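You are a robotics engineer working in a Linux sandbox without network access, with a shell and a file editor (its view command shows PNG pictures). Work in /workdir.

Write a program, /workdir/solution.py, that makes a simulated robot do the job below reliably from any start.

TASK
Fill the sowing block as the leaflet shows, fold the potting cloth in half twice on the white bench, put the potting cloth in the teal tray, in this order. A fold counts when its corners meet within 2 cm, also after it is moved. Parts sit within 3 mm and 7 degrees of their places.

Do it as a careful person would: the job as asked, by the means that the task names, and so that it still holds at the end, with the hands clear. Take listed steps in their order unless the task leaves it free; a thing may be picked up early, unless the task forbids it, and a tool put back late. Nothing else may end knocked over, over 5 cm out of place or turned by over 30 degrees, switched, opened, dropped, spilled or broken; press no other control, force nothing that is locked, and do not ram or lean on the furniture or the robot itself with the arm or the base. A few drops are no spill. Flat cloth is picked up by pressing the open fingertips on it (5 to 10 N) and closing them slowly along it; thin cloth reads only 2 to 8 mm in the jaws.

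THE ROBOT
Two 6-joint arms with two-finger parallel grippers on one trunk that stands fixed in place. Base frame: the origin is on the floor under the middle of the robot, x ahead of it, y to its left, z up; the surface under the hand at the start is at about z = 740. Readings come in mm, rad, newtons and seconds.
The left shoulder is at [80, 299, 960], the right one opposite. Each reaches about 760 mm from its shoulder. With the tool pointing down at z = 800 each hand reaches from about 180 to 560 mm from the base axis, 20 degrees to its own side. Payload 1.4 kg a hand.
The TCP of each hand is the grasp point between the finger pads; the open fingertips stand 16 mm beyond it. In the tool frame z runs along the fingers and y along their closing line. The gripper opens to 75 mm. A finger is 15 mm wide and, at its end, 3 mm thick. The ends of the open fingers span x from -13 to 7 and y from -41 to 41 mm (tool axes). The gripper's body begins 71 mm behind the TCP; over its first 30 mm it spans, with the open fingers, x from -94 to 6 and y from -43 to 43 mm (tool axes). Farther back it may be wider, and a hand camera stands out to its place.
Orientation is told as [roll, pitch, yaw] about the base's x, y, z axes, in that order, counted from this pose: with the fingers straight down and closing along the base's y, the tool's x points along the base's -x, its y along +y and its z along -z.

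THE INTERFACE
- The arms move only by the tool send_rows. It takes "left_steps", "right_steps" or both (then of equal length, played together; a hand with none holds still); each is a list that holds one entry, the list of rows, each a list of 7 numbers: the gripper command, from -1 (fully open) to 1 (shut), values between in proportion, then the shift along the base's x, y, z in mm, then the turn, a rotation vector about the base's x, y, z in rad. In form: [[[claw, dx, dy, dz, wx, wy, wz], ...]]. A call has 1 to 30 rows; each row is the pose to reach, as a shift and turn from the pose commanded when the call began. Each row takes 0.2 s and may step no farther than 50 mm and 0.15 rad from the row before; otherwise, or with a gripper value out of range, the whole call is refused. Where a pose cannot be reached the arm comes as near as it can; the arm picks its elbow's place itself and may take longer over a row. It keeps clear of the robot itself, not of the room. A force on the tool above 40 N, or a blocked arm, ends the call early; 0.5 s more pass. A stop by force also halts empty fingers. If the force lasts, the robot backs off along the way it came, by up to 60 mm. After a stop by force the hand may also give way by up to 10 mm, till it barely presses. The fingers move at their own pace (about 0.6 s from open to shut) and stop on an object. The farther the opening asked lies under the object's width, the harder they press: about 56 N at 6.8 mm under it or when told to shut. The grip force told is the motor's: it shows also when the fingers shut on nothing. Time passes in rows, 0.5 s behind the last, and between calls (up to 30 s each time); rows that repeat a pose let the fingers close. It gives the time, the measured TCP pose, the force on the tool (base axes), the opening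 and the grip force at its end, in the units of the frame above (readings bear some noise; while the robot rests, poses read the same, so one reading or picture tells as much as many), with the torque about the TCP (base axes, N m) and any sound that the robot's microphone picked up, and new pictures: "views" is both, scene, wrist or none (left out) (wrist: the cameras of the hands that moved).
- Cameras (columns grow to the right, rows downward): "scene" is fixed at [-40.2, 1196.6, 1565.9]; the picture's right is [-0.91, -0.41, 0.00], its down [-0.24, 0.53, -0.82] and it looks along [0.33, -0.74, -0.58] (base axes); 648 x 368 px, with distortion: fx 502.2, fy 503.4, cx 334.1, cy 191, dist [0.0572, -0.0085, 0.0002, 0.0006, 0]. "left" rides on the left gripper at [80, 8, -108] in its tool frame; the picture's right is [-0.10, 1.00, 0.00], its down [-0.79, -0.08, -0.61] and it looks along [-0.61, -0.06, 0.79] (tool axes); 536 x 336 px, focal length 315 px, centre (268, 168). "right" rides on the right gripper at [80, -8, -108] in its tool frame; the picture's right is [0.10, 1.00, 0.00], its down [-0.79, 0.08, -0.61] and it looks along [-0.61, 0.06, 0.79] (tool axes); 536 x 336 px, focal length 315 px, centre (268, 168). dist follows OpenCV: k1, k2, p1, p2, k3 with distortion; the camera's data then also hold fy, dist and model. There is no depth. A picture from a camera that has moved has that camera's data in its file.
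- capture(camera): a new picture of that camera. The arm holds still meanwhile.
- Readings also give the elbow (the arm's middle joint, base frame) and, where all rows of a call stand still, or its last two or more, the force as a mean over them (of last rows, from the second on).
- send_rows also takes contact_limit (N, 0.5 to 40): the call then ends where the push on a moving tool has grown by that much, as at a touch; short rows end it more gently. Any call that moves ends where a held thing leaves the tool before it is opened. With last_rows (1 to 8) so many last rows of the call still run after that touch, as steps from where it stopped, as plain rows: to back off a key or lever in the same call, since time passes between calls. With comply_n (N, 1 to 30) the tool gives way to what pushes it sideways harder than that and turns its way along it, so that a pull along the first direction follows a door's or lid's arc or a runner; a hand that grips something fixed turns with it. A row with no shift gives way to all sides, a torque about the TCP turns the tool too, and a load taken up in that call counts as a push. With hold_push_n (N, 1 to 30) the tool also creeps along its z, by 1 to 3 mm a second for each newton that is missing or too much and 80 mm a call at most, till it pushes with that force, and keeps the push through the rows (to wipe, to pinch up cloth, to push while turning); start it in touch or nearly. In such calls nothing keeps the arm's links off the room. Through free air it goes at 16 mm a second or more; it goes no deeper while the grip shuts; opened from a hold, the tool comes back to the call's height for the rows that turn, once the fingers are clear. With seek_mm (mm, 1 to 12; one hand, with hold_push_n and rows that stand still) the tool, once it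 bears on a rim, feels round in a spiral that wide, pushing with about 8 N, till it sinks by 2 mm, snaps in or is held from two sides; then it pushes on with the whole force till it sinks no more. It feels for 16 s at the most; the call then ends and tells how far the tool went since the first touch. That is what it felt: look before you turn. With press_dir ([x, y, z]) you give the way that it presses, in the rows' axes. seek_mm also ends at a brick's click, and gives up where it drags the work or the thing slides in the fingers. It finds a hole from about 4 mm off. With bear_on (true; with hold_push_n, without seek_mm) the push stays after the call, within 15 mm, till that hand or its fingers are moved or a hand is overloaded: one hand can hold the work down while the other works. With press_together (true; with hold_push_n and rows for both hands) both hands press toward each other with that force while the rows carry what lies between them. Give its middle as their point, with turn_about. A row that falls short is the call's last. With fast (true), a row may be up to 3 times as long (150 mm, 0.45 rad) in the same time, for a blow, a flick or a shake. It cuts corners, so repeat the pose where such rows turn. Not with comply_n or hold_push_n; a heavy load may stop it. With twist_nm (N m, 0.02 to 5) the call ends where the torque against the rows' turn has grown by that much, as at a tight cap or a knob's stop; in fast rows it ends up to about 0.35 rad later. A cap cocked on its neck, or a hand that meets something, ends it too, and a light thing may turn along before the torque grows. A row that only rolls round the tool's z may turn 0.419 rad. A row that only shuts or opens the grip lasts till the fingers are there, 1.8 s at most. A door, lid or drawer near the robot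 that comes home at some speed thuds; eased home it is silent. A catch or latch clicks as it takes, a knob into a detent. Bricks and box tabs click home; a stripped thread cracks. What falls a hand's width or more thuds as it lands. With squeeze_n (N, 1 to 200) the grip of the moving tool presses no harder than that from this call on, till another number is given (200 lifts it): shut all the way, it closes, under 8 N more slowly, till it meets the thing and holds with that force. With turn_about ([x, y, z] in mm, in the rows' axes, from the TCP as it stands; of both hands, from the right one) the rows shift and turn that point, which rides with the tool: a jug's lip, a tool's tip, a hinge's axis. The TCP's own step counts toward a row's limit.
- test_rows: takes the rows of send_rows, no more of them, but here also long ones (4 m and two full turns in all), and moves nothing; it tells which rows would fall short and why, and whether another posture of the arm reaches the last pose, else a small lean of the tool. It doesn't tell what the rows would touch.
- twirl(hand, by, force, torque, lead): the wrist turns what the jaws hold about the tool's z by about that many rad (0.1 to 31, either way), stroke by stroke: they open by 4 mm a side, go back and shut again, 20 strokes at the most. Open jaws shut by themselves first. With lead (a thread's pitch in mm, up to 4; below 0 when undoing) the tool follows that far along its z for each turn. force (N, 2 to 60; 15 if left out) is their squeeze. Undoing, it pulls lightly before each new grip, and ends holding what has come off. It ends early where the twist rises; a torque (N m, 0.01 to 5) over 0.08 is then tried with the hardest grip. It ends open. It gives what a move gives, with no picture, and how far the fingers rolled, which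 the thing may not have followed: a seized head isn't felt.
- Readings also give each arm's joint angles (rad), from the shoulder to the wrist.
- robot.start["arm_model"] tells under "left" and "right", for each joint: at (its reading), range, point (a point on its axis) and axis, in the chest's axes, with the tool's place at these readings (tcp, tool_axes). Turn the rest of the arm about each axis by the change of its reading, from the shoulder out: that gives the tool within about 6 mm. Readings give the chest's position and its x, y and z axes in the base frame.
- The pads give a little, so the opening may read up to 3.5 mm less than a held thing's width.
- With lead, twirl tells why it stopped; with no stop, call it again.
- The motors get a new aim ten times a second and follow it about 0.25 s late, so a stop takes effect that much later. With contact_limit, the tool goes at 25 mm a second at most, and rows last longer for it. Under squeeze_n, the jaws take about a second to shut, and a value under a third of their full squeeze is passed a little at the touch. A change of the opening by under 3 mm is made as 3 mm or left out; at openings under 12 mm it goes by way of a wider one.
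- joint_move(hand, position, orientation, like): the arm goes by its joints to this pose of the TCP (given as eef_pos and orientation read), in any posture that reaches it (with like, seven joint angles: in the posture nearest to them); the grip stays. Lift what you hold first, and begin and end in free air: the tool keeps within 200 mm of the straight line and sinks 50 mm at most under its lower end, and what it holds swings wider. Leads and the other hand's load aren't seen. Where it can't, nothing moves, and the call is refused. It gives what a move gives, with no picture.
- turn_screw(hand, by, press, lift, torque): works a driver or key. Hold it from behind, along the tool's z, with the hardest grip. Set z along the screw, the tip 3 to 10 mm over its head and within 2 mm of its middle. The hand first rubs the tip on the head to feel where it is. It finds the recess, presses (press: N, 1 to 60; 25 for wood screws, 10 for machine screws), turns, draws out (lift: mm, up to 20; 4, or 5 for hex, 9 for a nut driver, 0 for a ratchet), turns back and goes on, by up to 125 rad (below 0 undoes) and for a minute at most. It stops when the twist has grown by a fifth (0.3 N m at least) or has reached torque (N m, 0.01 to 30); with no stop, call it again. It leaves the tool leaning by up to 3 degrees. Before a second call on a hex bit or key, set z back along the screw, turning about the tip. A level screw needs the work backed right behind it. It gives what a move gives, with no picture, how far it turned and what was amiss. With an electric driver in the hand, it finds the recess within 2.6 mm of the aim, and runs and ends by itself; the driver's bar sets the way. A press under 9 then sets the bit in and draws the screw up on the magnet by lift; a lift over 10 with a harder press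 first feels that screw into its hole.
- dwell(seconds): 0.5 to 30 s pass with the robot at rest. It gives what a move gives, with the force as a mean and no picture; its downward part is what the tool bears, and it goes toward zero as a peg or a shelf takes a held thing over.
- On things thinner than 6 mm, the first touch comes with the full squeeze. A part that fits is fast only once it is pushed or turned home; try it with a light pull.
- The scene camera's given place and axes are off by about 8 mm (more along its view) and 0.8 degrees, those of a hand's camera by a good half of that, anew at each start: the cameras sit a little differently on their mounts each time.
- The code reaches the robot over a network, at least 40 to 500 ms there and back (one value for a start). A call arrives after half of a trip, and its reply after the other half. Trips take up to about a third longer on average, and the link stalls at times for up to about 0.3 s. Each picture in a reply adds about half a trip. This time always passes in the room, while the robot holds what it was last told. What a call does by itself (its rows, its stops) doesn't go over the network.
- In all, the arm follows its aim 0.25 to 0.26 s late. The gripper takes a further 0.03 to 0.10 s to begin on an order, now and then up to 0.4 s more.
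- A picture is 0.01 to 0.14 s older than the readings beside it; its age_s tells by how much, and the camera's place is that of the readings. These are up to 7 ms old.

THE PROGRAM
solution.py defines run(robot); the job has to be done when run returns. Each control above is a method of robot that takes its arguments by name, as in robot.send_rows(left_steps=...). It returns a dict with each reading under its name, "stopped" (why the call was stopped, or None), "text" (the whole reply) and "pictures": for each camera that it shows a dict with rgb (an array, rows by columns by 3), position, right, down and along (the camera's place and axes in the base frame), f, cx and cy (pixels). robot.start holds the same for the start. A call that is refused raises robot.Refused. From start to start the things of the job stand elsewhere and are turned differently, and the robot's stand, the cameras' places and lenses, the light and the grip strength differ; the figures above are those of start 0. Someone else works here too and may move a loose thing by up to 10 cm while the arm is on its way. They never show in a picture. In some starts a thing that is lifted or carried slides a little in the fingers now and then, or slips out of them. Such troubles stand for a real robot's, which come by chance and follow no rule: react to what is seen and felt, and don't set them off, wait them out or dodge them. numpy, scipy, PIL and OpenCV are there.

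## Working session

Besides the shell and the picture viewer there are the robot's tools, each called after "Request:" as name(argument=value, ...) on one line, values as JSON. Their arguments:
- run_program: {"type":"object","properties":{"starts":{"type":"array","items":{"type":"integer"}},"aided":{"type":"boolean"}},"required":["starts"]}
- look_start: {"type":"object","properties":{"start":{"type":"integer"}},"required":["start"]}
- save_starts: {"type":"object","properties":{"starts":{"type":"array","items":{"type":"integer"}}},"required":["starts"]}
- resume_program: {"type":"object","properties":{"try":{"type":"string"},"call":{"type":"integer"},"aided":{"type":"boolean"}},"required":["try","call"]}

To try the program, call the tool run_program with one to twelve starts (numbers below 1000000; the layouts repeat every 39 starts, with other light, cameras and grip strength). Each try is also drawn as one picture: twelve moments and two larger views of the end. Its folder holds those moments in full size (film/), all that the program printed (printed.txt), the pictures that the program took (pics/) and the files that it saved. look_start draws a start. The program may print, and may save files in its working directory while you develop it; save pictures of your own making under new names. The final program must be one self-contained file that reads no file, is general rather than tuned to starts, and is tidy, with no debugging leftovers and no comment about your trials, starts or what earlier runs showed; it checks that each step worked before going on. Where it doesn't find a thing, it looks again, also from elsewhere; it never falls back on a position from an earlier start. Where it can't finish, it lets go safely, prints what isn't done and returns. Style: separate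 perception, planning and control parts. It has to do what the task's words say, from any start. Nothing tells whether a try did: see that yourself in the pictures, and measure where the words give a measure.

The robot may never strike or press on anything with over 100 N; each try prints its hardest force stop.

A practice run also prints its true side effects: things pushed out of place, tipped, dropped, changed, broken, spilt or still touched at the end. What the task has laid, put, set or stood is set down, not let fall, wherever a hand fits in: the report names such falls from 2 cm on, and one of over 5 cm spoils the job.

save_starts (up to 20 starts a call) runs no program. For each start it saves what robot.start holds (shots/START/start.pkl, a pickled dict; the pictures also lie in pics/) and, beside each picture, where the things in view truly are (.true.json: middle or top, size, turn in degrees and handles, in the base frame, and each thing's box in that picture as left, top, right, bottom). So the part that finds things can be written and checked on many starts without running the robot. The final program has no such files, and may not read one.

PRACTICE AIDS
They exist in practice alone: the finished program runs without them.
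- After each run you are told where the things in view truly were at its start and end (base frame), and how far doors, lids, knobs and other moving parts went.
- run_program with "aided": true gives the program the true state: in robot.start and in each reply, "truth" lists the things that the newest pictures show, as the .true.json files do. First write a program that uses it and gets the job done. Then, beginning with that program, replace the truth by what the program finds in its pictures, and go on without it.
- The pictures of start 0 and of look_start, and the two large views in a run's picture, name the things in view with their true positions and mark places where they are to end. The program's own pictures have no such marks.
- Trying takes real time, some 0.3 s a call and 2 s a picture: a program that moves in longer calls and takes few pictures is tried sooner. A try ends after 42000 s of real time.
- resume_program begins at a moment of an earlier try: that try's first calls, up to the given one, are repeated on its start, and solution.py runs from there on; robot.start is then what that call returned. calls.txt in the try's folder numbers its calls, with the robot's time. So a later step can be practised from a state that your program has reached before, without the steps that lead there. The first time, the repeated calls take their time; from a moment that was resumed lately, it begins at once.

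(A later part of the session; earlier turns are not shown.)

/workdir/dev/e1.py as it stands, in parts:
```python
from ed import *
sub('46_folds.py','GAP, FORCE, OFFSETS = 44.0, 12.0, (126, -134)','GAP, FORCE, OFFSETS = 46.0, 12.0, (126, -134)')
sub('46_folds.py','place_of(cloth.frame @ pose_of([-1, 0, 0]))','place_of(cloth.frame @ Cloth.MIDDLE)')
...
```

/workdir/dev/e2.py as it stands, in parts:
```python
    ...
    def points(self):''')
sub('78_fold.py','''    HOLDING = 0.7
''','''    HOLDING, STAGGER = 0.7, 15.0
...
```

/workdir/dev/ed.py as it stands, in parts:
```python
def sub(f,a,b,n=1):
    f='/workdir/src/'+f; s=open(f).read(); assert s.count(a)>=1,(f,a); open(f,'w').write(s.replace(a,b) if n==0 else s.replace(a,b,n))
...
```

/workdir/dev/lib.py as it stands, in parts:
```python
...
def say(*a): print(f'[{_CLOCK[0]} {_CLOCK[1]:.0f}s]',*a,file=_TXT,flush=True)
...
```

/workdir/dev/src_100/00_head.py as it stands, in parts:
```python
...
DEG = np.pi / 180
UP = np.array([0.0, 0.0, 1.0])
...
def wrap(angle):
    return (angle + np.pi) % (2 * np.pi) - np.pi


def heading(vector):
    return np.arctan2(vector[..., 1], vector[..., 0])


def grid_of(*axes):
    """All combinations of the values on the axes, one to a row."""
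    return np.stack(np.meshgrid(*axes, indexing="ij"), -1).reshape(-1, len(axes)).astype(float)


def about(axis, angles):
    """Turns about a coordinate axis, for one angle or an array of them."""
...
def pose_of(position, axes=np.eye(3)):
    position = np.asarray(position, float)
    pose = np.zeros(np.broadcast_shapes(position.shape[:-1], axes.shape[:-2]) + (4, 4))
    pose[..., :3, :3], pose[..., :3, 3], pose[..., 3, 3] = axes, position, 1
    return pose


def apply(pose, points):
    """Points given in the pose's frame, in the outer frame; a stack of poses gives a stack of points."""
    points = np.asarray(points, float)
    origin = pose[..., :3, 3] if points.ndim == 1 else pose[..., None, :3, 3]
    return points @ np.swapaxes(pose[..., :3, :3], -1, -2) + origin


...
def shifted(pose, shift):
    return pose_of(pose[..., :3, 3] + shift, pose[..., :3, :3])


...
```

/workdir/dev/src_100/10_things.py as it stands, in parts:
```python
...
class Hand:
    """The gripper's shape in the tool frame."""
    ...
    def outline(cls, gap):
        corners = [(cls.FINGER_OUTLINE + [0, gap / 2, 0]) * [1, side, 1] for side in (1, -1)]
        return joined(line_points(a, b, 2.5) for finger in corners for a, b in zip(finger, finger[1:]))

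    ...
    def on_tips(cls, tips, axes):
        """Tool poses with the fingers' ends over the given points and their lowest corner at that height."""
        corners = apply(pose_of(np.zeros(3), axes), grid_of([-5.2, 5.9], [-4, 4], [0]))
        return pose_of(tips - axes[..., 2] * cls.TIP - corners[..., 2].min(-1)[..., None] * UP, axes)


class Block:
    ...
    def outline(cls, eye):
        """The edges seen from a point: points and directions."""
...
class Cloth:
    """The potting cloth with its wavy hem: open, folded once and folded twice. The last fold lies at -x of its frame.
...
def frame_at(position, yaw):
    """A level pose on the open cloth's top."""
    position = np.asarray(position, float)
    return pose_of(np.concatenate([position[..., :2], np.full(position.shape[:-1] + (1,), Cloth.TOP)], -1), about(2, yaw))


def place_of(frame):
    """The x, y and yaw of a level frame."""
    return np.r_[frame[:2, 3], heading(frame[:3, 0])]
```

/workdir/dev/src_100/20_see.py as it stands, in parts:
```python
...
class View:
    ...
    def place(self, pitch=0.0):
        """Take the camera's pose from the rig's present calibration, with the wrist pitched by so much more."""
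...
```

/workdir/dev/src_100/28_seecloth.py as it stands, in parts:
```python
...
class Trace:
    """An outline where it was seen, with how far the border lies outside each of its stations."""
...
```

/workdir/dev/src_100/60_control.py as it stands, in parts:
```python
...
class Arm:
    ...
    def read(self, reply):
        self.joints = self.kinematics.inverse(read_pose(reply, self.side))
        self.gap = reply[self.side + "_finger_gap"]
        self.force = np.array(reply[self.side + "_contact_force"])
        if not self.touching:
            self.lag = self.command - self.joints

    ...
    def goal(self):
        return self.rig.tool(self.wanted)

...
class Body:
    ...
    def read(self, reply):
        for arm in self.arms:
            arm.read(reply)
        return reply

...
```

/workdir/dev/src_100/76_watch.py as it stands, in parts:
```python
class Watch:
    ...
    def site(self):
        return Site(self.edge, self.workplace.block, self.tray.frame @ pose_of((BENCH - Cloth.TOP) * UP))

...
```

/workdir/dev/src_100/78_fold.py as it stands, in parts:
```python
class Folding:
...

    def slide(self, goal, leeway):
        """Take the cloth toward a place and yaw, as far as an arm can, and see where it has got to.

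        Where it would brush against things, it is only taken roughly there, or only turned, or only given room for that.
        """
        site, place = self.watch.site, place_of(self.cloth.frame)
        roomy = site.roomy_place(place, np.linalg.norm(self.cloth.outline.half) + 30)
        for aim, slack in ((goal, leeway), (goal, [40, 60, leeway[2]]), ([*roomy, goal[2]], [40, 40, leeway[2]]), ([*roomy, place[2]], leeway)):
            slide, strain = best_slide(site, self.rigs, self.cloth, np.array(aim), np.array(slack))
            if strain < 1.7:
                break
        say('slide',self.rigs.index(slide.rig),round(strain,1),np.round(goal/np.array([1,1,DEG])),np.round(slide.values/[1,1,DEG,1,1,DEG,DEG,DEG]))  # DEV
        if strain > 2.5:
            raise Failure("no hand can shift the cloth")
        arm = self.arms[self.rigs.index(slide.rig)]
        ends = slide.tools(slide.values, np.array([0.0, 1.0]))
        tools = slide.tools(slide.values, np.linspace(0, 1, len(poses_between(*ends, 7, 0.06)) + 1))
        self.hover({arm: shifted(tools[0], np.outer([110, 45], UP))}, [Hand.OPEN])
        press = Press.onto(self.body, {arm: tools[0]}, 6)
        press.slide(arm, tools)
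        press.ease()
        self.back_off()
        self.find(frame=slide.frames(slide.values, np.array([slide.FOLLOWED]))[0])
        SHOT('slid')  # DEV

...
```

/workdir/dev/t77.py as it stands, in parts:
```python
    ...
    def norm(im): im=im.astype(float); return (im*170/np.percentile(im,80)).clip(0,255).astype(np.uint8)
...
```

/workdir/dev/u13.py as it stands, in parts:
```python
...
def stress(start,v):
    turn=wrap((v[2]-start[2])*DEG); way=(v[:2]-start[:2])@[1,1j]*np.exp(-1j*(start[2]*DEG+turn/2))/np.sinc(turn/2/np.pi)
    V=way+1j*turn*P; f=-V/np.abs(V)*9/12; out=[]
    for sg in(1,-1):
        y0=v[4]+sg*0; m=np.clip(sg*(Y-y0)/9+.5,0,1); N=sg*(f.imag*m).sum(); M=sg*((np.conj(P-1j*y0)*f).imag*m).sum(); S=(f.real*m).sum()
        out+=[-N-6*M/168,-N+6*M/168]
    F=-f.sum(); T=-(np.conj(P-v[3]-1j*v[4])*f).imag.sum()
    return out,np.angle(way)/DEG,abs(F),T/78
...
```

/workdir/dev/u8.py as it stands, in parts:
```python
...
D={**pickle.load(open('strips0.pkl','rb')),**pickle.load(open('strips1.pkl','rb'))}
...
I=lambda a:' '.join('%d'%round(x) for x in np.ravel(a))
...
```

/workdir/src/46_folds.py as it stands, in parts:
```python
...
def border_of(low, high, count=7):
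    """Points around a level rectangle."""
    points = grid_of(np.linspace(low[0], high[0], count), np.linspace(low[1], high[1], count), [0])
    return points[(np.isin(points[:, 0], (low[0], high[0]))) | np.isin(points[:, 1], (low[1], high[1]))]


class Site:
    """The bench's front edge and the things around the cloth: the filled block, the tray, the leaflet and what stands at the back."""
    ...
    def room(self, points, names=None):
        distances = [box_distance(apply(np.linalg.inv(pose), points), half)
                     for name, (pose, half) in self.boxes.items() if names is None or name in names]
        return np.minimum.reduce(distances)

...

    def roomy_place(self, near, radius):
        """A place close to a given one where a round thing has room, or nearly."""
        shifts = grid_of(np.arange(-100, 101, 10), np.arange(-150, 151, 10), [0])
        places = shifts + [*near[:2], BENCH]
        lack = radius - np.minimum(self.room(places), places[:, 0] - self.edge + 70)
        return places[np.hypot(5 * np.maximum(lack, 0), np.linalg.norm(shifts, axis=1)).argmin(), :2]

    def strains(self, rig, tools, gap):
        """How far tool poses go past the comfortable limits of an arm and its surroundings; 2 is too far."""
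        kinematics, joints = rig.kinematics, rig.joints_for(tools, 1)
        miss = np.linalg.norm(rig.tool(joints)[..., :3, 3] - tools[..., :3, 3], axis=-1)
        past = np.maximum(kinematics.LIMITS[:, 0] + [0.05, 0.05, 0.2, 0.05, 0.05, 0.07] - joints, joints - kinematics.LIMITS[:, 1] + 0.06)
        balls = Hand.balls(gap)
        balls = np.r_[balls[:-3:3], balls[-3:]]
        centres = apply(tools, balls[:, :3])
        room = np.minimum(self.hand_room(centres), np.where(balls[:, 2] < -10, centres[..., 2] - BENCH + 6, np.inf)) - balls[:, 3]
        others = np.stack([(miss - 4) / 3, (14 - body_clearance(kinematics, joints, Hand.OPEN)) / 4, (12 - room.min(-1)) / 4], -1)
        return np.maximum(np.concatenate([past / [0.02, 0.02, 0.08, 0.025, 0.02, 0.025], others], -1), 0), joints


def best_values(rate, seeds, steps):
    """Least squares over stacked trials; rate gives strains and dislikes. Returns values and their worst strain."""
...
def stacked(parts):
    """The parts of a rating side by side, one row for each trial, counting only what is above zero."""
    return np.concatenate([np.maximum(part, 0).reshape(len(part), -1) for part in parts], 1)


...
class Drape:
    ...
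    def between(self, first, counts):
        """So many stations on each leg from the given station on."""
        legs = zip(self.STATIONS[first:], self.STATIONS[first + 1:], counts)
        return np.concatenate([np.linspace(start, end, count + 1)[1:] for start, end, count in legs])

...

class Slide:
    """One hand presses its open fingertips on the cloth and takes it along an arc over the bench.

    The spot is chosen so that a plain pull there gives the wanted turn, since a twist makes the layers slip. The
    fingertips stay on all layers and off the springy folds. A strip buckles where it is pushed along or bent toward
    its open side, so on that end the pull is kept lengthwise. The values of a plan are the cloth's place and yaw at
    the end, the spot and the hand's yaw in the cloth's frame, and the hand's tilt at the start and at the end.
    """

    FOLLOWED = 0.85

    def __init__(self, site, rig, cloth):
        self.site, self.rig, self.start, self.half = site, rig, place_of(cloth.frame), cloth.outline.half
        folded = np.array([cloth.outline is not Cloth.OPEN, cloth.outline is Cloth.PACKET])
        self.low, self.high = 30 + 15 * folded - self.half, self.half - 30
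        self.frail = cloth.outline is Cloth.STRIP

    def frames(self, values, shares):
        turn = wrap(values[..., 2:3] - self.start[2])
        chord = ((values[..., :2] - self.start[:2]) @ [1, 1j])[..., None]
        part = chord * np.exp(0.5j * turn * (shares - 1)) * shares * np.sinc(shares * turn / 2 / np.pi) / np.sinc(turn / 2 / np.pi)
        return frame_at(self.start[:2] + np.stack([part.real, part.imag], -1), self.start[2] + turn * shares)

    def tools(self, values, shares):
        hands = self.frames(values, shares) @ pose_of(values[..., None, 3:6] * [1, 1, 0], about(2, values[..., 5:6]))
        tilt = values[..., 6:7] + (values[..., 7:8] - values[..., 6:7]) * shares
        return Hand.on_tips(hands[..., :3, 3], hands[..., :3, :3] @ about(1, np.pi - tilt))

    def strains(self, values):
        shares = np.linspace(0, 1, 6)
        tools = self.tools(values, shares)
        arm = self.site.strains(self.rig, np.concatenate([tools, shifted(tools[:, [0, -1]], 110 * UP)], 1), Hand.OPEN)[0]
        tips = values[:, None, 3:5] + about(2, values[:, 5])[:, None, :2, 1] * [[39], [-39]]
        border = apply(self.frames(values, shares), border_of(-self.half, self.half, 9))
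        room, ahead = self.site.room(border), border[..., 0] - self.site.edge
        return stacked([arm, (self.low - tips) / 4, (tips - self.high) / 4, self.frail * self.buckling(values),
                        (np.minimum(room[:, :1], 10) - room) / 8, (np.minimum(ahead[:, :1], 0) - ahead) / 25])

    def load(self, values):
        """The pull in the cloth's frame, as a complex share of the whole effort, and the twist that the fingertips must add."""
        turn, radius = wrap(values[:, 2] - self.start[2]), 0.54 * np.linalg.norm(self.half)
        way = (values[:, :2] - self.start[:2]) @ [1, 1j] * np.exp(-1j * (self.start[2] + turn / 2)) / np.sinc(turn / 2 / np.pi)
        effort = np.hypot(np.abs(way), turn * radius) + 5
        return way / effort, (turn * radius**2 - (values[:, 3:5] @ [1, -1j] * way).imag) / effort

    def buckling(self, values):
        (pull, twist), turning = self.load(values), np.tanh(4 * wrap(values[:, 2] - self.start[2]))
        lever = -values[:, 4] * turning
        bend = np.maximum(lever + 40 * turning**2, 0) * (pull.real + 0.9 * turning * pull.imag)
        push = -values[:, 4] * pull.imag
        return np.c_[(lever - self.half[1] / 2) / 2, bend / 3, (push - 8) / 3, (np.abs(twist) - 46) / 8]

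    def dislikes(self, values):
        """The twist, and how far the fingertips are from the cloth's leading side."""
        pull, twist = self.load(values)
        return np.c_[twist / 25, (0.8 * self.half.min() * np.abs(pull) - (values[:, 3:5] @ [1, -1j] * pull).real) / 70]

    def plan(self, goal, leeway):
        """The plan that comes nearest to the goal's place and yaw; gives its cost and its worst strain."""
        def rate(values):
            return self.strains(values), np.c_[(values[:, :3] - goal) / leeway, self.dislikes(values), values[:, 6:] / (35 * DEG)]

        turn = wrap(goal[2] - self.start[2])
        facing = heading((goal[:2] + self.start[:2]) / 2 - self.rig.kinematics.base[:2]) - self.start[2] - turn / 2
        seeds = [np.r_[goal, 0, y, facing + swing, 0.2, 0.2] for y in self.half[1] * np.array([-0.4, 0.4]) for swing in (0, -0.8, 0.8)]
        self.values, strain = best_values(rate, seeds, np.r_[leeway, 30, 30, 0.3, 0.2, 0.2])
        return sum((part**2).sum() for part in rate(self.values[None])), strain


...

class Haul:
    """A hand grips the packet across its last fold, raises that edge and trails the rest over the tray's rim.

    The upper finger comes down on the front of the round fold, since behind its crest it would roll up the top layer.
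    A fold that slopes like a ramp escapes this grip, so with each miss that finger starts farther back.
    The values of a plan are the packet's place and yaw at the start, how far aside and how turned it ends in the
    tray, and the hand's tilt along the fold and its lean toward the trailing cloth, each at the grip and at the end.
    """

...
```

```bash
cd /workdir/dev && cat u8.py && grep -n "roomy_place" ../src/*.py && PYTHONPATH=. python3 - <<'E'
from ed import *
between('46_folds.py','class Slide:','class Haul:','''class Slide:
    """One hand presses its open fingertips on the cloth and takes it along an arc over the bench.

    The spot is chosen so that a plain pull there gives the wanted turn, since a twist makes the layers slip. The
    fingertips stay on all layers and off the springy folds, and a strip must not buckle under the bench's friction.
    The values of a plan are the cloth's place and yaw at the end, its place at the start, the spot and the hand's
    yaw in the cloth's frame, and the hand's tilt at the start and at the end.
    """

    FOLLOWED = 0.85

    def __init__(self, site, rig, cloth):
        self.site, self.rig, self.place, self.half = site, rig, place_of(cloth.frame), cloth.outline.half
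        folded = np.array([cloth.outline is not Cloth.OPEN, cloth.outline is Cloth.PACKET])
        self.low, self.high = 30 + 15 * folded - self.half, self.half - 30
        self.frail = cloth.outline is Cloth.STRIP
        self.border = border_of(-self.half, self.half, 9)
        self.needed = np.minimum(self.rooms(cloth.frame), [10, 0])
        self.patches = grid_of(np.arange(-5, 6, 2) / 6, np.arange(-11, 12, 2) / 12) * self.half @ [1, 1j]

    def frames(self, values, shares):
        turn = wrap(values[..., 2:3] - self.place[2])
        chord = ((values[..., :2] - values[..., 3:5]) @ [1, 1j])[..., None]
        part = chord * np.exp(0.5j * turn * (shares - 1)) * shares * np.sinc(shares * turn / 2 / np.pi) / np.sinc(turn / 2 / np.pi)
        return frame_at(values[..., None, 3:5] + np.stack([part.real, part.imag], -1), self.place[2] + turn * shares)

    def tools(self, values, shares):
        hands = self.frames(values, shares) @ pose_of(values[..., None, 5:8] * [1, 1, 0], about(2, values[..., 7:8]))
        tilt = values[..., 8:9] + (values[..., 9:] - values[..., 8:9]) * shares
        return Hand.on_tips(hands[..., :3, 3], hands[..., :3, :3] @ about(1, np.pi - tilt))

    def rooms(self, frames):
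        """How far the cloth's border is from the things around it and from the bench's edge."""
        border = apply(frames, self.border)
        return np.stack([self.site.room(border), border[..., 0] - self.site.edge], -1)

    def friction(self, values):
        """Each patch's share of the friction on the cloth, as a complex number in the cloth's frame."""
        turn = wrap(values[:, 2:3] - self.place[2])
        way = (values[:, :2] - values[:, 3:5]) @ [[1], [1j]] * np.exp(-1j * (self.place[2] + turn / 2)) / np.sinc(turn / 2 / np.pi)
        slips = way + 1j * turn * self.patches
        return -slips / np.hypot(np.abs(slips), 10) / len(self.patches)

    def buckling(self, values):
        """How much too hard the friction pushes a strip together on its open and its folded side, each way from the spot."""
        friction, levers = self.friction(values), self.patches - 1j * values[:, 6:7]
        beyond = np.clip(6 * levers.imag / self.half[1] + 0.5, 0, 1)
        ends = np.stack([beyond, beyond - 1])
        push, bend = -(ends * friction.imag).sum(2), 3 / self.half[0] * (ends * (levers.conj() * friction).imag).sum(2)
        return np.r_[(push - bend - 1.1) / 0.2, (push + bend - 1.85) / 0.15].T

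    def strains(self, values):
        shares = np.linspace(0, 1, 6)
        tools = self.tools(values, shares)
        arm = self.site.strains(self.rig, np.concatenate([tools, shifted(tools[:, [0, -1]], 110 * UP)], 1), Hand.OPEN)[0]
        tips = values[:, None, 5:7] + about(2, values[:, 7])[:, None, :2, 1] * [[39], [-39]]
        return stacked([arm, (self.low - tips) / 4, (tips - self.high) / 4, self.frail * self.buckling(values),
                        (self.needed - self.rooms(self.frames(values, shares))) / [8, 25]])

    def dislikes(self, values):
        """The twist that the fingertips must give, and how far they are from the cloth's leading side."""
        friction, spot = self.friction(values), values[:, 5:7] @ [1, 1j]
        pull, twist = -friction.sum(1), ((self.patches - spot[:, None]).conj() * friction).imag.sum(1)
        return np.c_[twist / 25, (0.8 * self.half.min() * np.abs(pull) - (spot.conj() * pull).real) / 70]

    def plan(self, goal, leeway, start_leeway):
        """The plan that comes nearest to the goal's place and yaw; gives its cost and its worst strain."""
        def rate(values):
            return self.strains(values), np.c_[(values[:, :5] - liked) / leeway, self.dislikes(values), values[:, 8:] / (35 * DEG)]

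        liked, leeway = np.r_[goal, self.place[:2]], np.r_[leeway, start_leeway, start_leeway]
        facing = heading((goal[:2] + self.place[:2]) / 2 - self.rig.kinematics.base[:2]) - self.place[2] - wrap(goal[2] - self.place[2]) / 2
        seeds = [np.r_[liked, 0, y, facing + swing, 0.2, 0.2] for y in self.half[1] * np.array([-0.4, 0.4]) for swing in (0, -0.8, 0.8)]
        self.values, strain = best_values(rate, seeds, np.r_[leeway, 30, 30, 0.3, 0.2, 0.2])
        return sum((part**2).sum() for part in rate(self.values[None])), strain


def best_slide(site, rigs, cloth, goal, leeway):
    """The better arm's next slide toward the goal, and its worst strain.

    Where the way is tight, the cloth is only taken roughly there, or first to a place from which that can be done.
    """
    def best(aim, leeway, start_leeway=0.1):
        slides = [Slide(site, rig, cloth) for rig in rigs]
        ratings = [slide.plan(aim, leeway, start_leeway) for slide in slides]
        return slides[ratings.index(min(ratings))], min(ratings)[1]

    rough = [40, 60, leeway[2]]
    for slack in (leeway, rough):
        slide, strain = best(goal, slack)
        if strain < 1.3:
            return slide, strain
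    later, easier = best(goal, rough, 50)
    if easier < strain - 0.4 and np.linalg.norm(later.values[3:5] - later.place[:2]) > 12:
        return min((slide, strain), best(np.r_[later.values[3:5], later.place[2]], leeway), key=lambda pair: pair[1])
    return slide, strain


''')
between('46_folds.py','    def roomy_place','    def strains(self, rig, tools, gap)','')
between('78_fold.py','    def slide(self, goal, leeway):',"        say('slide'",'''    def slide(self, goal, leeway):
        """Take the cloth toward a place and yaw, as far as an arm can, and see where it has got to."""
        slide, strain = best_slide(self.watch.site, self.rigs, self.cloth, goal, leeway)
''')
sub('78_fold.py',"np.round(slide.values/[1,1,DEG,1,1,DEG,DEG,DEG])","np.round(np.delete(slide.values,[3,4])/[1,1,DEG,1,1,DEG,DEG,DEG])")
E
cat > u10.py <<'E'
from u8 import *
import time
for n in sorted(D)[int(sys.argv[1])::2]:
  if len(sys.argv)>2 and str(n) not in sys.argv[2].split(','): continue
  d=D[n]; site=Site(d['edge'],d['block'],d['tray'])
  for dy in (-10,10):
    c=Trace(Cloth.STRIP,shifted(d['strip'],[0,dy,0]),np.zeros(20)); goal=d['goal']; leeway=[12,12,5*DEG]; out=f"{n} from {I(place_of(c.frame)[:2])} goal {I(goal[:2])}"; t=time.time()
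    for k in range(3):
        s,strain=best_slide(site,rigs,c,goal,leeway); v=s.values; b=s.buckling(v[None])[0]
        out+=f" | {'LR'[rigs.index(s.rig)]} {strain:.1f} {I(v[[0,1,2,5,6]]/[1,1,DEG,1,1])} b {b[:2].max():.1f} {b[2:].max():.1f} tw {I(25*s.dislikes(v[None])[0,0])} d {I((heading(v[:2]-s.place[:2])-(v[2]+s.place[2])/2)/DEG)}"
        c=Trace(Cloth.STRIP,frame_at(v,v[2]),np.zeros(20))
        if v[2]>70*DEG: break
    if k or s.rig is rigs[0] or strain>1 or b.max()>0.3 or np.linalg.norm(v[:2]-goal[:2])>25: print(out,'%ds'%(time.time()-t),flush=True)
E
(python3 u10.py 0 > /tmp/a0.txt 2>&1 &) ; python3 u10.py 1 > /tmp/a1.txt 2>&1; sleep 30; cat /tmp/a0.txt /tmp/a1.txt
```

```text
from off import *
D={**pickle.load(open('strips0.pkl','rb')),**pickle.load(open('strips1.pkl','rb'))}
st=load(0); rigs=[Rig(st,s) for s in('left','right')]
I=lambda a:' '.join('%d'%round(x) for x in np.ravel(a))
if __name__=='__main__':
  for n in sorted(D):
    d=D[n]; site=Site(d['edge'],d['block'],d['tray']); c=Trace(Cloth.STRIP,d['strip'],np.zeros(20))
    s,strain=best_slide(site,rigs,c,d['goal'],np.array([12,12,5*DEG]))
    print(n,'e',I(d['edge']),'tray',I(place_of(d['tray'])/[1,1,DEG]),'' if d['known'] else '?','blk',I(d['block'][:2,3]),'from',I(place_of(c.frame)[:2]),'goal',I(d['goal'][:2]),'LR'[rigs.index(s.rig)],round(strain,1),I(s.values[:6]/[1,1,DEG,1,1,DEG]),'tw',I(25*s.dislikes(s.values[None])[0,0]))
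../src/46_folds.py:33:    def roomy_place(self, near, radius):
../src/78_fold.py:74:        roomy = site.roomy_place(place, np.linalg.norm(self.cloth.outline.half) + 30)
0 from 379 -38 goal 478 -132 | R 0.1 485 -21 -1 42 6 b -11.6 -2.8 tw 1 d 10 | L 0.4 434 -109 90 0 132 b -5.2 -5.2 tw -28 d -165 17s
0 from 379 -18 goal 478 -132 | L 0.9 433 -76 87 -3 8 b 0.2 0.1 tw -82 d -90 4s
2 from 389 -28 goal 505 -68 | R 0.7 536 -19 89 -9 -87 b -5.2 -9.5 tw -20 d -41 6s
2 from 389 -8 goal 505 -68 | R 0.7 544 -21 89 -14 -87 b -5.4 -9.4 tw -16 d -49 5s
4 from 391 -40 goal 505 -66 | R 1.2 516 -63 86 -30 -78 b -2.3 -8.7 tw -27 d -54 2s
4 from 391 -20 goal 505 -66 | R 1.3 517 -62 86 -33 -65 b -2.2 -7.8 tw -27 d -62 2s
6 from 379 -32 goal 486 -129 | L 1.2 408 -97 87 -2 13 b 0.4 0.4 tw -84 d -109 3s
6 from 379 -12 goal 486 -129 | L 0.8 416 -113 89 -30 13 b -0.2 -1.0 tw -56 d -114 3s
10 from 391 -42 goal 505 -70 | R 1.2 516 -67 86 -30 -77 b -2.3 -8.7 tw -26 d -55 2s
10 from 391 -22 goal 505 -70 | R 0.7 541 -30 88 -14 -81 b -5.1 -9.0 tw -20 d -48 4s
12 from 391 -49 goal 505 -68 | R 1.1 516 -64 87 -17 -100 b -2.7 -10.2 tw -27 d -50 2s
12 from 391 -29 goal 505 -68 | R 1.2 517 -63 86 -20 -98 b -2.6 -10.1 tw -27 d -59 3s
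20 from 377 -15 goal 491 -70 | R 0.3 496 8 89 -15 -101 b -3.0 -10.4 tw -25 d -34 4s
20 from 377 5 goal 491 -70 | R 0.3 503 -20 89 -23 -86 b -2.1 -9.3 tw -30 d -56 4s
24 from 379 -25 goal 495 -91 | L 0.0 393 27 1 18 65 b -4.8 -9.5 tw 0 d 74 | R 0.6 494 -87 92 -39 -17 b -0.8 -4.1 tw -33 d -95 10s
24 from 379 -5 goal 495 -91 | R 1.0 474 -64 86 -39 -49 b 0.2 -6.3 tw -40 d -75 3s
26 from 391 16 goal 505 -67 | L 0.6 524 56 89 0 -107 b -5.6 -10.7 tw -15 d -27 2s
26 from 391 36 goal 505 -67 | L 0.7 539 34 89 -3 -93 b -5.2 -9.9 tw -22 d -45 4s
28 from 379 35 goal 490 -62 | R 1.1 470 18 92 -39 -9 b 0.4 -1.9 tw -62 d -56 4s
28 from 379 55 goal 490 -62 | R 0.9 436 -37 89 -39 17 b -0.9 -0.3 tw -49 d -102 3s
30 from 360 -46 goal 457 -88 | R 0.2 459 -50 89 -38 -93 b 0.0 -9.8 tw -33 d -50 6s
5 from 380 -75 goal 487 -116 | R 1.1 484 -111 91 -39 -45 b 0.2 -5.9 tw -44 d -65 2s
9 from 380 -24 goal 487 -79 | R 0.0 364 17 0 -23 63 b -3.2 -11.7 tw 0 d 110 | R 0.4 488 -77 89 -39 -37 b -1.5 -5.6 tw -28 d -82 16s
9 from 380 -4 goal 487 -79 | R 1.0 487 -73 89 -39 -44 b -0.5 -5.9 tw -36 d -77 2s
13 from 391 -38 goal 505 -67 | R 1.2 514 -50 89 -16 -101 b -2.3 -10.3 tw -30 d -51 3s
13 from 391 -18 goal 505 -67 | R 0.7 542 -26 89 -12 -83 b -5.2 -9.1 tw -20 d -48 6s
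17 from 379 -32 goal 490 -67 | R 0.2 496 -1 88 -12 -105 b -3.5 -10.5 tw -23 d -30 4s
19 from 390 -39 goal 505 -65 | R 1.2 516 -62 86 -28 -88 b -2.5 -9.4 tw -24 d -54 1s
19 from 390 -19 goal 505 -65 | R 1.3 517 -61 86 -31 -69 b -2.3 -8.1 tw -26 d -61 2s
21 from 380 -5 goal 489 -72 | R 0.3 515 -17 90 -19 -93 b -3.2 -9.8 tw -25 d -50 6s
21 from 380 15 goal 489 -72 | R 0.3 507 -35 89 -35 -52 b -1.8 -6.6 tw -31 d -66 5s
23 from 391 -42 goal 505 -66 | R 1.1 517 -61 87 -13 -104 b -2.9 -10.4 tw -28 d -53 2s
23 from 391 -22 goal 505 -66 | R 1.3 517 -61 86 -23 -92 b -2.5 -9.7 tw -26 d -61 2s
27 from 380 25 goal 488 -66 | L 0.0 389 84 -1 9 67 b -4.4 -10.0 tw 0 d 83 | R 0.5 488 -63 90 -39 -17 b -1.0 -4.9 tw -27 d -100 9s
27 from 380 45 goal 488 -66 | R 0.5 498 1 87 -34 -68 b -1.2 -7.9 tw -31 d -64 5s
35 from 391 -44 goal 505 -62 | R 1.1 516 -58 87 -17 -100 b -2.7 -10.2 tw -27 d -50 2s
35 from 391 -24 goal 505 -62 | R 1.2 517 -57 86 -20 -98 b -2.7 -10.1 tw -26 d -58 2s
```

```bash
cd /workdir/dev && PYTHONPATH=. python3 - <<'E'
from ed import *
between('46_folds.py','    def buckling(self, values):','    def strains(self, values):\n        shares','''    def load(self, values):
        """The pull and the twist that the fingertips must give."""
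        friction, levers = self.friction(values), self.patches - values[:, 5:7] @ [[1], [1j]]
        return -friction.sum(1), -(levers.conj() * friction).imag.sum(1)

    def buckling(self, values):
        """How much too hard a strip is twisted, and pushed together on its open and its folded side, each way from the spot."""
        friction, levers = self.friction(values), self.patches - 1j * values[:, 6:7]
        beyond = np.clip(6 * levers.imag / self.half[1] + 0.5, 0, 1)
        ends = np.stack([beyond, beyond - 1], 2)
        push, bend = (np.einsum("tp,tpe->te", part, ends) for part in (-friction.imag, 3 / self.half[0] * (levers.conj() * friction).imag))
        return np.c_[(push - bend - 1.1) / 0.2, (push + bend - 1.85) / 0.15, (np.abs(self.load(values)[1]) - 44) / 7]

''')
between('46_folds.py','        friction, spot = self.friction(values), values[:, 5:7] @ [1, 1j]','    def plan(self, goal, leeway, start','''        pull, twist = self.load(values)
        return np.c_[twist / 25, (0.8 * self.half.min() * np.abs(pull) - (values[:, 5:7] @ [1, -1j] * pull).real) / 70]

''')
E
sed -i 's/b\[2:\].max()/b[2:4].max()/; s/strain>1 or b.max()>0.3 or np.linalg.norm(v\[:2\]-goal\[:2\])>25/b.max()>0.1 or np.linalg.norm(v[:2]-goal[:2])>70/' u10.py
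(python3 u10.py 0 > /tmp/a0.txt 2>&1 &) ; python3 u10.py 1 > /tmp/a1.txt 2>&1; sleep 45; cat /tmp/a0.txt /tmp/a1.txt
```

```text
0 from 379 -38 goal 478 -132 | L 0.9 423 50 87 15 -132 b 0.5 -11.9 tw 27 d 20 3s
0 from 379 -18 goal 478 -132 | R 0.1 476 -22 -1 47 -3 b -12.4 -2.5 tw -2 d -1 | L 0.4 438 -107 90 -1 123 b -5.0 -2.4 tw 39 d -159 11s
6 from 379 -32 goal 486 -129 | L 1.0 362 -116 93 -1 132 b -5.2 0.0 tw 47 d -147 3s
6 from 379 -12 goal 486 -129 | L 0.7 387 -120 92 -13 103 b -4.5 0.3 tw 42 d -131 3s
16 from 379 -82 goal 475 -171 | R 0.1 479 -172 88 -39 -51 b 0.1 -6.7 tw 35 d -87 1s
18 from 383 -51 goal 452 -126 | R 0.7 453 -138 95 -40 18 b -1.1 0.0 tw 49 d -98 1s
20 from 377 -15 goal 491 -70 | R 0.3 495 10 90 -7 -110 b -3.3 -10.8 tw 25 d -33 3s
24 from 379 -25 goal 495 -91 | L 0.0 394 28 1 18 65 b -4.8 -9.5 tw 0 d 74 | R 0.6 494 -88 92 -39 -11 b -1.0 -3.7 tw 33 d -96 9s
24 from 379 -5 goal 495 -91 | R 1.0 474 -64 86 -39 -49 b 0.2 -6.3 tw 40 d -75 3s
26 from 391 16 goal 505 -67 | L 0.6 522 56 89 0 -110 b -5.5 -10.8 tw 15 d -27 3s
26 from 391 36 goal 505 -67 | R 0.7 536 29 88 -8 -91 b -4.9 -9.7 tw 22 d -46 3s
28 from 379 35 goal 490 -62 | L 0.5 467 49 90 0 -132 b 0.5 -11.7 tw 44 d -35 3s
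28 from 379 55 goal 490 -62 | R 1.0 439 -39 89 -40 23 b -1.3 0.1 tw 46 d -102 2s
30 from 360 -26 goal 457 -88 | R 0.4 459 -86 89 -39 -55 b 0.2 -6.9 tw 37 d -79 1s
34 from 379 -46 goal 464 -89 | R 0.8 468 -101 91 -40 -27 b 0.4 -4.1 tw 49 d -78 1s
34 from 379 -26 goal 464 -89 | R 0.6 466 -96 93 -40 -19 b 0.2 -3.4 tw 48 d -86 1s
1 from 379 -111 goal 448 -141 | R 0.6 451 -193 93 -40 17 b -1.1 0.0 tw 49 d -96 3s
5 from 380 -75 goal 487 -116 | R 1.1 485 -111 91 -39 -50 b 0.2 -6.3 tw 43 d -64 1s
9 from 380 -24 goal 487 -79 | L 0.0 361 17 0 -26 62 b -3.1 -11.9 tw 0 d 113 | R 0.4 487 -77 89 -39 -31 b -1.8 -5.1 tw 28 d -82 9s
15 from 383 -68 goal 449 -129 | L 0.5 428 26 91 15 -132 b 0.4 -11.9 tw 26 d 20 2s
15 from 383 -48 goal 449 -129 | R 0.6 450 -138 92 -40 19 b -1.1 0.0 tw 48 d -99 1s
25 from 376 -67 goal 458 -106 | R 0.9 463 -120 91 -40 -27 b 0.6 -4.1 tw 51 d -78 2s
25 from 376 -47 goal 458 -106 | R 0.7 461 -114 92 -40 -19 b 0.2 -3.3 tw 49 d -85 2s
27 from 380 25 goal 488 -66 | L 0.5 464 63 88 0 -132 b -0.4 -11.8 tw 36 d -19 5s
37 from 380 -68 goal 481 -96 | R 0.2 486 -98 92 -39 -48 b 0.2 -6.1 tw 44 d -62 1s
```

```bash
cd /workdir/dev && python3 - <<'E'
s=open('u13.py').read()
a=s.index("        y0=v[4]"); b=s.index("    F=-f.sum()")
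s=s[:a]+'''        o=[]
        for y0 in v[4]+sg*np.arange(0,200,20):
            m=np.clip(sg*(Y-y0)/9+.5,0,1); N=sg*(f.imag*m).sum(); M=sg*((np.conj(P-1j*y0)*f).imag*m).sum(); o.append([-N-6*M/168,-N+6*M/168])
        out+=list(np.max(o,0))
'''+s[b:]
open('u13.py','w').write(s)
E
python3 u13.py 066 067 068 082 084 095 096 100 | awk '{print}' | sed 's/ tube / t /; s/ open / o /' | awk 'NR<=8 || NR>48'
```

```text
100_156 L0 L sp 0 132 -90 dir 179 o 27 -310 t 0 643 F 87 227 dl 1 7>6
095_84 L6 L sp 16 126 -100 dir 158 o 40 -290 t 0 708 F 75 270 dl -1 7>7
100_171 L15 R sp -40 93 0 dir -100 o 80 -90 t 0 889 F 174 216 dl -99 
100_174 L18 R sp -40 93 0 dir -101 o 82 -93 t 0 902 F 165 228 dl -99 
066_250 L16 R sp -39 93 0 dir -114 o 86 -97 t 0 824 F 157 213 dl 1 7>7
100_162 L6 L sp -22 97 -154 dir -135 o 87 -127 t 0 746 F 126 241 dl -99 
068_18 L18 R sp -39 75 0 dir -99 o 126 -55 t 0 860 F 168 234 dl -4 7>11
096_135 L18 R sp 54 93 0 dir 115 o 129 -158 t 0 505 F 170 157 dl 0 10>10
082_133 L16 R sp -39 -68 0 dir -83 o 361 0 t -80 212 F 236 133 dl -0 7>6
066_211 L16 R sp -39 -62 0 dir -88 o 377 0 t -66 232 F 239 140 dl -2 8>8
068_17 L17 R sp -36 -84 -6 dir -57 o 380 0 t -130 157 F 185 156 dl 0 7>7
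068_9 L9 R sp -39 1 0 dir -141 o 341 384 t 0 23 F 317 -43 dl 5 7>7
067_211 L16 R sp -39 -70 0 dir -85 o 397 0 t -85 206 F 232 146 dl -1 7>7
095_76 L37 R sp -29 -94 -16 dir -66 o 403 0 t -159 126 F 197 169 dl -1 7>7
082_94 L16 R sp -39 -68 0 dir -86 o 407 0 t -80 214 F 228 152 dl -1 7>7
068_15 L15 R sp -39 -72 0 dir -81 o 420 0 t -92 201 F 217 160 dl -1 9>10
067_16 L16 R sp -39 -67 0 dir -89 o 423 0 t -78 216 F 231 156 dl -0 8>7
096_143 L26 L sp 0 -81 -86 dir -20 o 428 0 t -128 157 F 135 220 dl -5 6>7
095_66 L27 R sp -39 1 0 dir -148 o 365 439 t 0 12 F 320 -50 dl 6 9>9
068_5 L5 R sp -39 -56 0 dir -66 o 442 0 t -56 267 F 179 201 dl -0 8>7
096_135 L18 R sp -39 -7 0 dir -93 o 444 0 t 0 522 F 151 273 dl 0 6>10
084_63 L24 R sp -38 3 -1 dir -149 o 363 445 t 0 13 F 320 -50 dl 5 7>8
068_0 L0 R sp -39 7 0 dir -151 o 363 454 t 0 15 F 318 -54 dl 2 8>7
100_180 L24 R sp -39 -81 0 dir -62 o 457 0 t -121 169 F 176 181 dl -1 7>6
084_67 L28 R sp -36 5 5 dir -150 o 352 463 t 0 12 F 320 -56 dl 8 8>8
084_65 L26 L sp 0 -129 -86 dir -21 o 471 0 t -311 34 F 126 172 dl -7 6>6
067_12 L12 R sp -22 -98 -27 dir -29 o 488 0 t -184 106 F 127 208 dl -5 6>7
100_183 L27 R sp -35 -81 -7 dir -48 o 489 0 t -123 165 F 147 209 dl -1 9>8
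100_145 L28 R sp -35 -81 -7 dir -59 o 501 0 t -121 168 F 160 209 dl -2 9>9
084_64 L25 R sp -39 -74 0 dir -80 o 561 0 t -97 197 F 177 221 dl -0 7>7
068_18 L18 R sp -39 -90 0 dir -31 o 668 0 t -148 131 F 89 272 dl -13 11>10
100_157 L1 R sp -40 -81 0 dir -47 o 677 0 t -119 165 F 98 279 dl -4 6>5
068_1 L1 R sp -39 -93 0 dir -74 o 715 0 t -156 130 F 128 272 dl -3 6>6
068_20 L20 R sp -4 -116 66 dir -8 o 721 0 t -241 58 F 70 283 dl -8 21>19
095_66 L27 L sp 16 -127 -82 dir 23 o 771 0 t -266 33 F 79 264 dl -25 9>9
068_0 L0 R sp -5 -113 60 dir -7 o 783 0 t -225 65 F 58 306 dl -13 7>8
084_67 L28 L sp 15 -130 -87 dir 16 o 783 0 t -286 29 F 69 276 dl -27 8>8
096_141 L24 L sp 15 -80 -87 dir 26 o 787 0 t -98 149 F 72 317 dl -11 5>6
084_63 L24 L sp 15 -130 -87 dir 18 o 787 0 t -284 29 F 70 275 dl -23 7>7
096_144 L27 L sp 32 -81 -34 dir 33 o 790 0 t -98 142 F 82 298 dl -9 7>6
096_126 L9 L sp 29 -81 -40 dir 33 o 804 0 t -98 144 F 76 308 dl -52 5>5
068_9 L9 R sp 4 -114 62 dir 18 o 822 0 t -217 59 F 62 306 dl -11 7>7
084_69 L30 R sp 54 -57 0 dir 69 o 832 0 t -36 215 F 104 287 dl -99 
```

```bash
cd /workdir/dev && sed -i 's/o.append(\[-N-6\*M\/168,-N+6\*M\/168\])/o.append([-2.5*N-6*M\/168,-2.5*N+6*M\/168])/' u13.py && python3 u13.py 066 067 068 082 084 095 096 100 | sed 's/ tube / t /; s/ open / o /' | awk 'NR<=8 || NR>56'
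```

```text
096_127 L10 R sp -39 -38 0 dir -65 o -1 7 t -41 434 F 227 130 dl 0 7>7
095_82 L4 R sp -25 -88 -18 dir -54 o 8 3 t -205 183 F 216 109 dl -1 8>8
082_12 L12 R sp -28 -89 -18 dir -59 o 11 4 t -207 183 F 219 112 dl -0 6>6
082_23 L23 R sp -35 -59 -6 dir -60 o 23 4 t -98 316 F 217 131 dl 13 6>8
100_156 L0 L sp 0 132 -90 dir 179 o 27 -310 t 0 642 F 87 227 dl 1 7>6
096_155 L38 R sp -38 -55 -3 dir -66 o 29 5 t -85 343 F 222 130 dl -1 7>7
066_11 L11 R sp -39 -38 0 dir -65 o 31 5 t -40 433 F 220 143 dl -0 7>7
096_117 L0 L sp 15 132 -90 dir 164 o 31 -332 t 0 674 F 73 265 dl 0 7>6
096_143 L26 L sp 0 -81 -86 dir -20 o 355 0 t -149 171 F 135 220 dl -5 6>7
067_12 L12 R sp -22 -98 -27 dir -29 o 392 0 t -216 120 F 127 208 dl -5 6>7
084_65 L26 L sp 0 -129 -86 dir -21 o 396 0 t -350 40 F 126 172 dl -7 6>6
096_126 L9 R sp -39 16 -1 dir -122 o 104 399 t 0 427 F 292 -3 dl 26 5>7
096_144 L27 R sp -39 -4 0 dir -125 o 110 469 t 0 257 F 311 -26 dl 6 6>7
096_141 L24 R sp -35 2 6 dir -129 o 126 507 t 0 226 F 311 -25 dl 5 6>5
068_20 L20 R sp -36 -1 5 dir -133 o 157 536 t 0 158 F 315 -34 dl 3 19>19
068_1 L1 R sp -39 -93 0 dir -74 o 554 0 t -192 159 F 128 272 dl -3 6>6
068_9 L9 R sp -39 1 0 dir -141 o 217 564 t 0 110 F 317 -43 dl 5 7>7
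100_157 L1 R sp -40 -81 0 dir -47 o 574 0 t -140 186 F 98 279 dl -4 6>5
095_66 L27 R sp -39 1 0 dir -148 o 258 585 t 0 60 F 320 -50 dl 6 9>9
068_18 L18 R sp -39 -90 0 dir -31 o 592 0 t -167 144 F 89 272 dl -13 11>10
084_63 L24 R sp -38 3 -1 dir -149 o 260 592 t 0 61 F 320 -50 dl 5 7>8
068_0 L0 R sp -39 7 0 dir -151 o 274 600 t 0 65 F 318 -54 dl 2 8>7
084_67 L28 R sp -36 5 5 dir -150 o 252 607 t 0 55 F 320 -56 dl 8 8>8
068_20 L20 R sp -4 -116 66 dir -8 o 701 0 t -248 60 F 70 283 dl -8 21>19
068_0 L0 R sp -5 -113 60 dir -7 o 768 0 t -230 66 F 58 306 dl -13 7>8
084_67 L28 L sp 15 -130 -87 dir 16 o 821 0 t -272 27 F 69 276 dl -27 8>8
095_66 L27 L sp 16 -127 -82 dir 23 o 828 0 t -243 29 F 79 264 dl -25 9>9
084_63 L24 L sp 15 -130 -87 dir 18 o 831 0 t -267 26 F 70 275 dl -23 7>7
096_141 L24 L sp 15 -80 -87 dir 26 o 840 0 t -87 138 F 72 317 dl -11 5>6
068_9 L9 R sp 4 -114 62 dir 18 o 860 0 t -205 55 F 62 306 dl -11 7>7
096_144 L27 L sp 32 -81 -34 dir 33 o 860 0 t -83 128 F 82 298 dl -9 7>6
096_126 L9 L sp 29 -81 -40 dir 33 o 870 0 t -85 130 F 76 308 dl -52 5>5
084_69 L30 R sp 54 -57 0 dir 69 o 946 0 t -23 176 F 104 287 dl -99 
```

```bash
cd /workdir/dev && python3 u13.py 066 067 068 082 084 095 096 100 | sed 's/ tube / t /; s/ open / o /' > /tmp/t.txt; awk 'NR>50 && NR<=56' /tmp/t.txt; echo; sort -k15 -n /tmp/t.txt | tail -12
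```

```text
068_5 L5 R sp -39 -56 0 dir -66 o 246 2 t -80 329 F 179 201 dl -0 8>7
100_180 L24 R sp -39 -81 0 dir -62 o 250 0 t -164 210 F 176 181 dl -1 7>6
100_145 L28 R sp -35 -81 -7 dir -59 o 315 0 t -160 205 F 160 209 dl -2 9>9
096_135 L18 R sp -39 -7 0 dir -93 o 325 1 t 0 630 F 151 273 dl 0 6>10
100_183 L27 R sp -35 -81 -7 dir -48 o 331 0 t -158 196 F 147 209 dl -1 9>8
084_64 L25 R sp -39 -74 0 dir -80 o 350 2 t -133 251 F 177 221 dl -0 7>7

096_127 L10 R sp -39 -38 0 dir -65 o -1 7 t -41 434 F 227 130 dl 0 7>7
095_73 L34 R sp -39 -34 0 dir -81 o 51 14 t -30 469 F 237 136 dl 0 7>7
100_177 L21 R sp -39 -27 0 dir -73 o 40 7 t -16 505 F 227 149 dl 1 6>6
096_135 L18 R sp -39 -7 0 dir -93 o 325 1 t 0 630 F 151 273 dl 0 6>10
100_156 L0 L sp 0 132 -90 dir 179 o 27 -310 t 0 642 F 87 227 dl 1 7>6
095_84 L6 L sp 16 126 -100 dir 158 o 44 -310 t 0 658 F 75 270 dl -1 7>7
096_117 L0 L sp 15 132 -90 dir 164 o 31 -332 t 0 674 F 73 265 dl 0 7>6
100_162 L6 L sp -22 97 -154 dir -135 o 67 -90 t 0 883 F 126 241 dl -99 
066_250 L16 R sp -39 93 0 dir -114 o 54 -51 t 0 1017 F 157 213 dl 1 7>7
068_18 L18 R sp -39 75 0 dir -99 o 75 -21 t 0 1060 F 168 234 dl -4 7>11
100_171 L15 R sp -40 93 0 dir -100 o 40 -41 t 0 1110 F 174 216 dl -99 
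100_174 L18 R sp -40 93 0 dir -101 o 45 -46 t 0 1110 F 165 228 dl -99 
```

```bash
cd /workdir/dev && PYTHONPATH=. python3 - <<'E'
from ed import *
between('46_folds.py','    def buckling(self, values):','    def strains(self, values):\n        shares','''    def buckling(self, values):
        """How much too hard a strip is twisted, and pushed together on its open and its folded side, in cuts each way from the spot."""
        friction, levers = self.friction(values)[:, None], self.patches - 1j * (values[:, 6:7] + [0, 50, 0, -50])[..., None]
        beyond = np.clip(6 * levers.imag / self.half[1] + 0.5, 0, 1) - [[0], [0], [1], [1]]
        push, bend = -2.5 * (beyond * friction.imag).sum(2), 3 / self.half[0] * (beyond * (levers.conj() * friction).imag).sum(2)
        return np.c_[((push - bend).max(1) - 0.6) / 0.25, ((push + bend).max(1) - 1.7) / 0.25, (np.abs(self.load(values)[1]) - 44) / 7]

''')
E
sed -i 's/b {b\[:2\].max():.1f} {b\[2:4\].max():.1f}/b {b[0]:.1f} {b[1]:.1f}/' u10.py
(python3 u10.py 0 > /tmp/a0.txt 2>&1 &) ; python3 u10.py 1 > /tmp/a1.txt 2>&1; sleep 60; cat /tmp/a0.txt /tmp/a1.txt
```

```text
0 from 379 -38 goal 478 -132 | R 3.3 301 -34 0 -10 3 b 3.3 -9.3 tw -2 d 178 | L 0.2 437 -49 88 -8 -98 b -2.3 -5.0 tw 27 d -50 9s
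0 from 379 -18 goal 478 -132 | R 0.0 485 -21 -1 44 -2 b -5.0 -0.9 tw -2 d 0 | L 0.4 434 -110 90 -4 116 b -1.9 -0.1 tw 33 d -164 10s
6 from 379 -32 goal 486 -129 | L 1.1 343 -117 94 -12 105 b -1.6 1.1 tw 47 d -159 2s
6 from 379 -12 goal 486 -129 | R 0.1 425 -8 -2 43 4 b -4.5 -0.9 tw -1 d 7 | R 1.0 489 -126 89 -39 -17 b 0.2 0.2 tw 42 d -105 10s
18 from 383 -51 goal 452 -126 | R 0.9 455 -138 94 -40 -17 b 0.6 0.3 tw 50 d -97 1s
20 from 377 -15 goal 491 -70 | R 0.3 499 10 89 -12 -104 b -1.5 -5.5 tw 23 d -33 3s
24 from 379 -25 goal 495 -91 | L 0.0 394 27 1 19 65 b -0.1 -3.4 tw 0 d 74 | R 0.6 494 -87 92 -39 -19 b -1.1 0.0 tw 34 d -95 8s
26 from 391 16 goal 505 -67 | L 0.6 525 56 89 -2 -105 b -2.4 -5.5 tw 15 d -27 3s
26 from 391 36 goal 505 -67 | R 0.7 537 30 89 -7 -103 b -2.3 -5.3 tw 18 d -46 3s
28 from 379 35 goal 490 -62 | R 1.3 471 28 91 -33 -94 b 1.3 -5.0 tw 46 d -49 3s
28 from 379 55 goal 490 -62 | L 0.1 362 99 -1 -34 87 b 0.1 -5.2 tw -1 d 113 | R 0.4 487 -58 91 -39 -19 b -1.5 -0.3 tw 21 d -96 10s
34 from 379 -46 goal 464 -89 | R 0.8 468 -100 91 -40 -54 b 0.6 -2.5 tw 47 d -77 1s
34 from 379 -26 goal 464 -89 | R 0.5 466 -95 93 -40 -39 b 0.3 -1.4 tw 48 d -85 1s
1 from 379 -111 goal 448 -141 | R 0.8 455 -190 93 -40 -19 b 0.4 0.1 tw 49 d -94 3s
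1 from 379 -91 goal 448 -141 | R 0.2 451 -195 92 -39 -18 b 0.2 0.1 tw 44 d -102 3s
9 from 380 -24 goal 487 -79 | L 0.1 365 19 1 -27 87 b 0.1 -5.0 tw -1 d 108 | R 0.3 488 -79 89 -39 -31 b -2.2 -0.8 tw 28 d -84 10s
15 from 383 -68 goal 449 -129 | R 1.8 452 -138 92 -41 -15 b 1.0 0.3 tw 56 d -90 6s
15 from 383 -48 goal 449 -129 | R 0.8 451 -138 92 -40 -17 b 0.6 0.3 tw 50 d -98 1s
25 from 376 -67 goal 458 -106 | R 0.8 463 -117 91 -40 -55 b 0.8 -2.6 tw 49 d -76 1s
25 from 376 -47 goal 458 -106 | R 0.6 461 -112 92 -40 -39 b 0.4 -1.4 tw 48 d -84 1s
27 from 380 25 goal 488 -66 | L 0.1 388 87 -1 8 75 b 0.1 -4.0 tw 0 d 84 | R 0.5 488 -63 90 -39 -15 b -1.3 0.0 tw 26 d -101 9s
```

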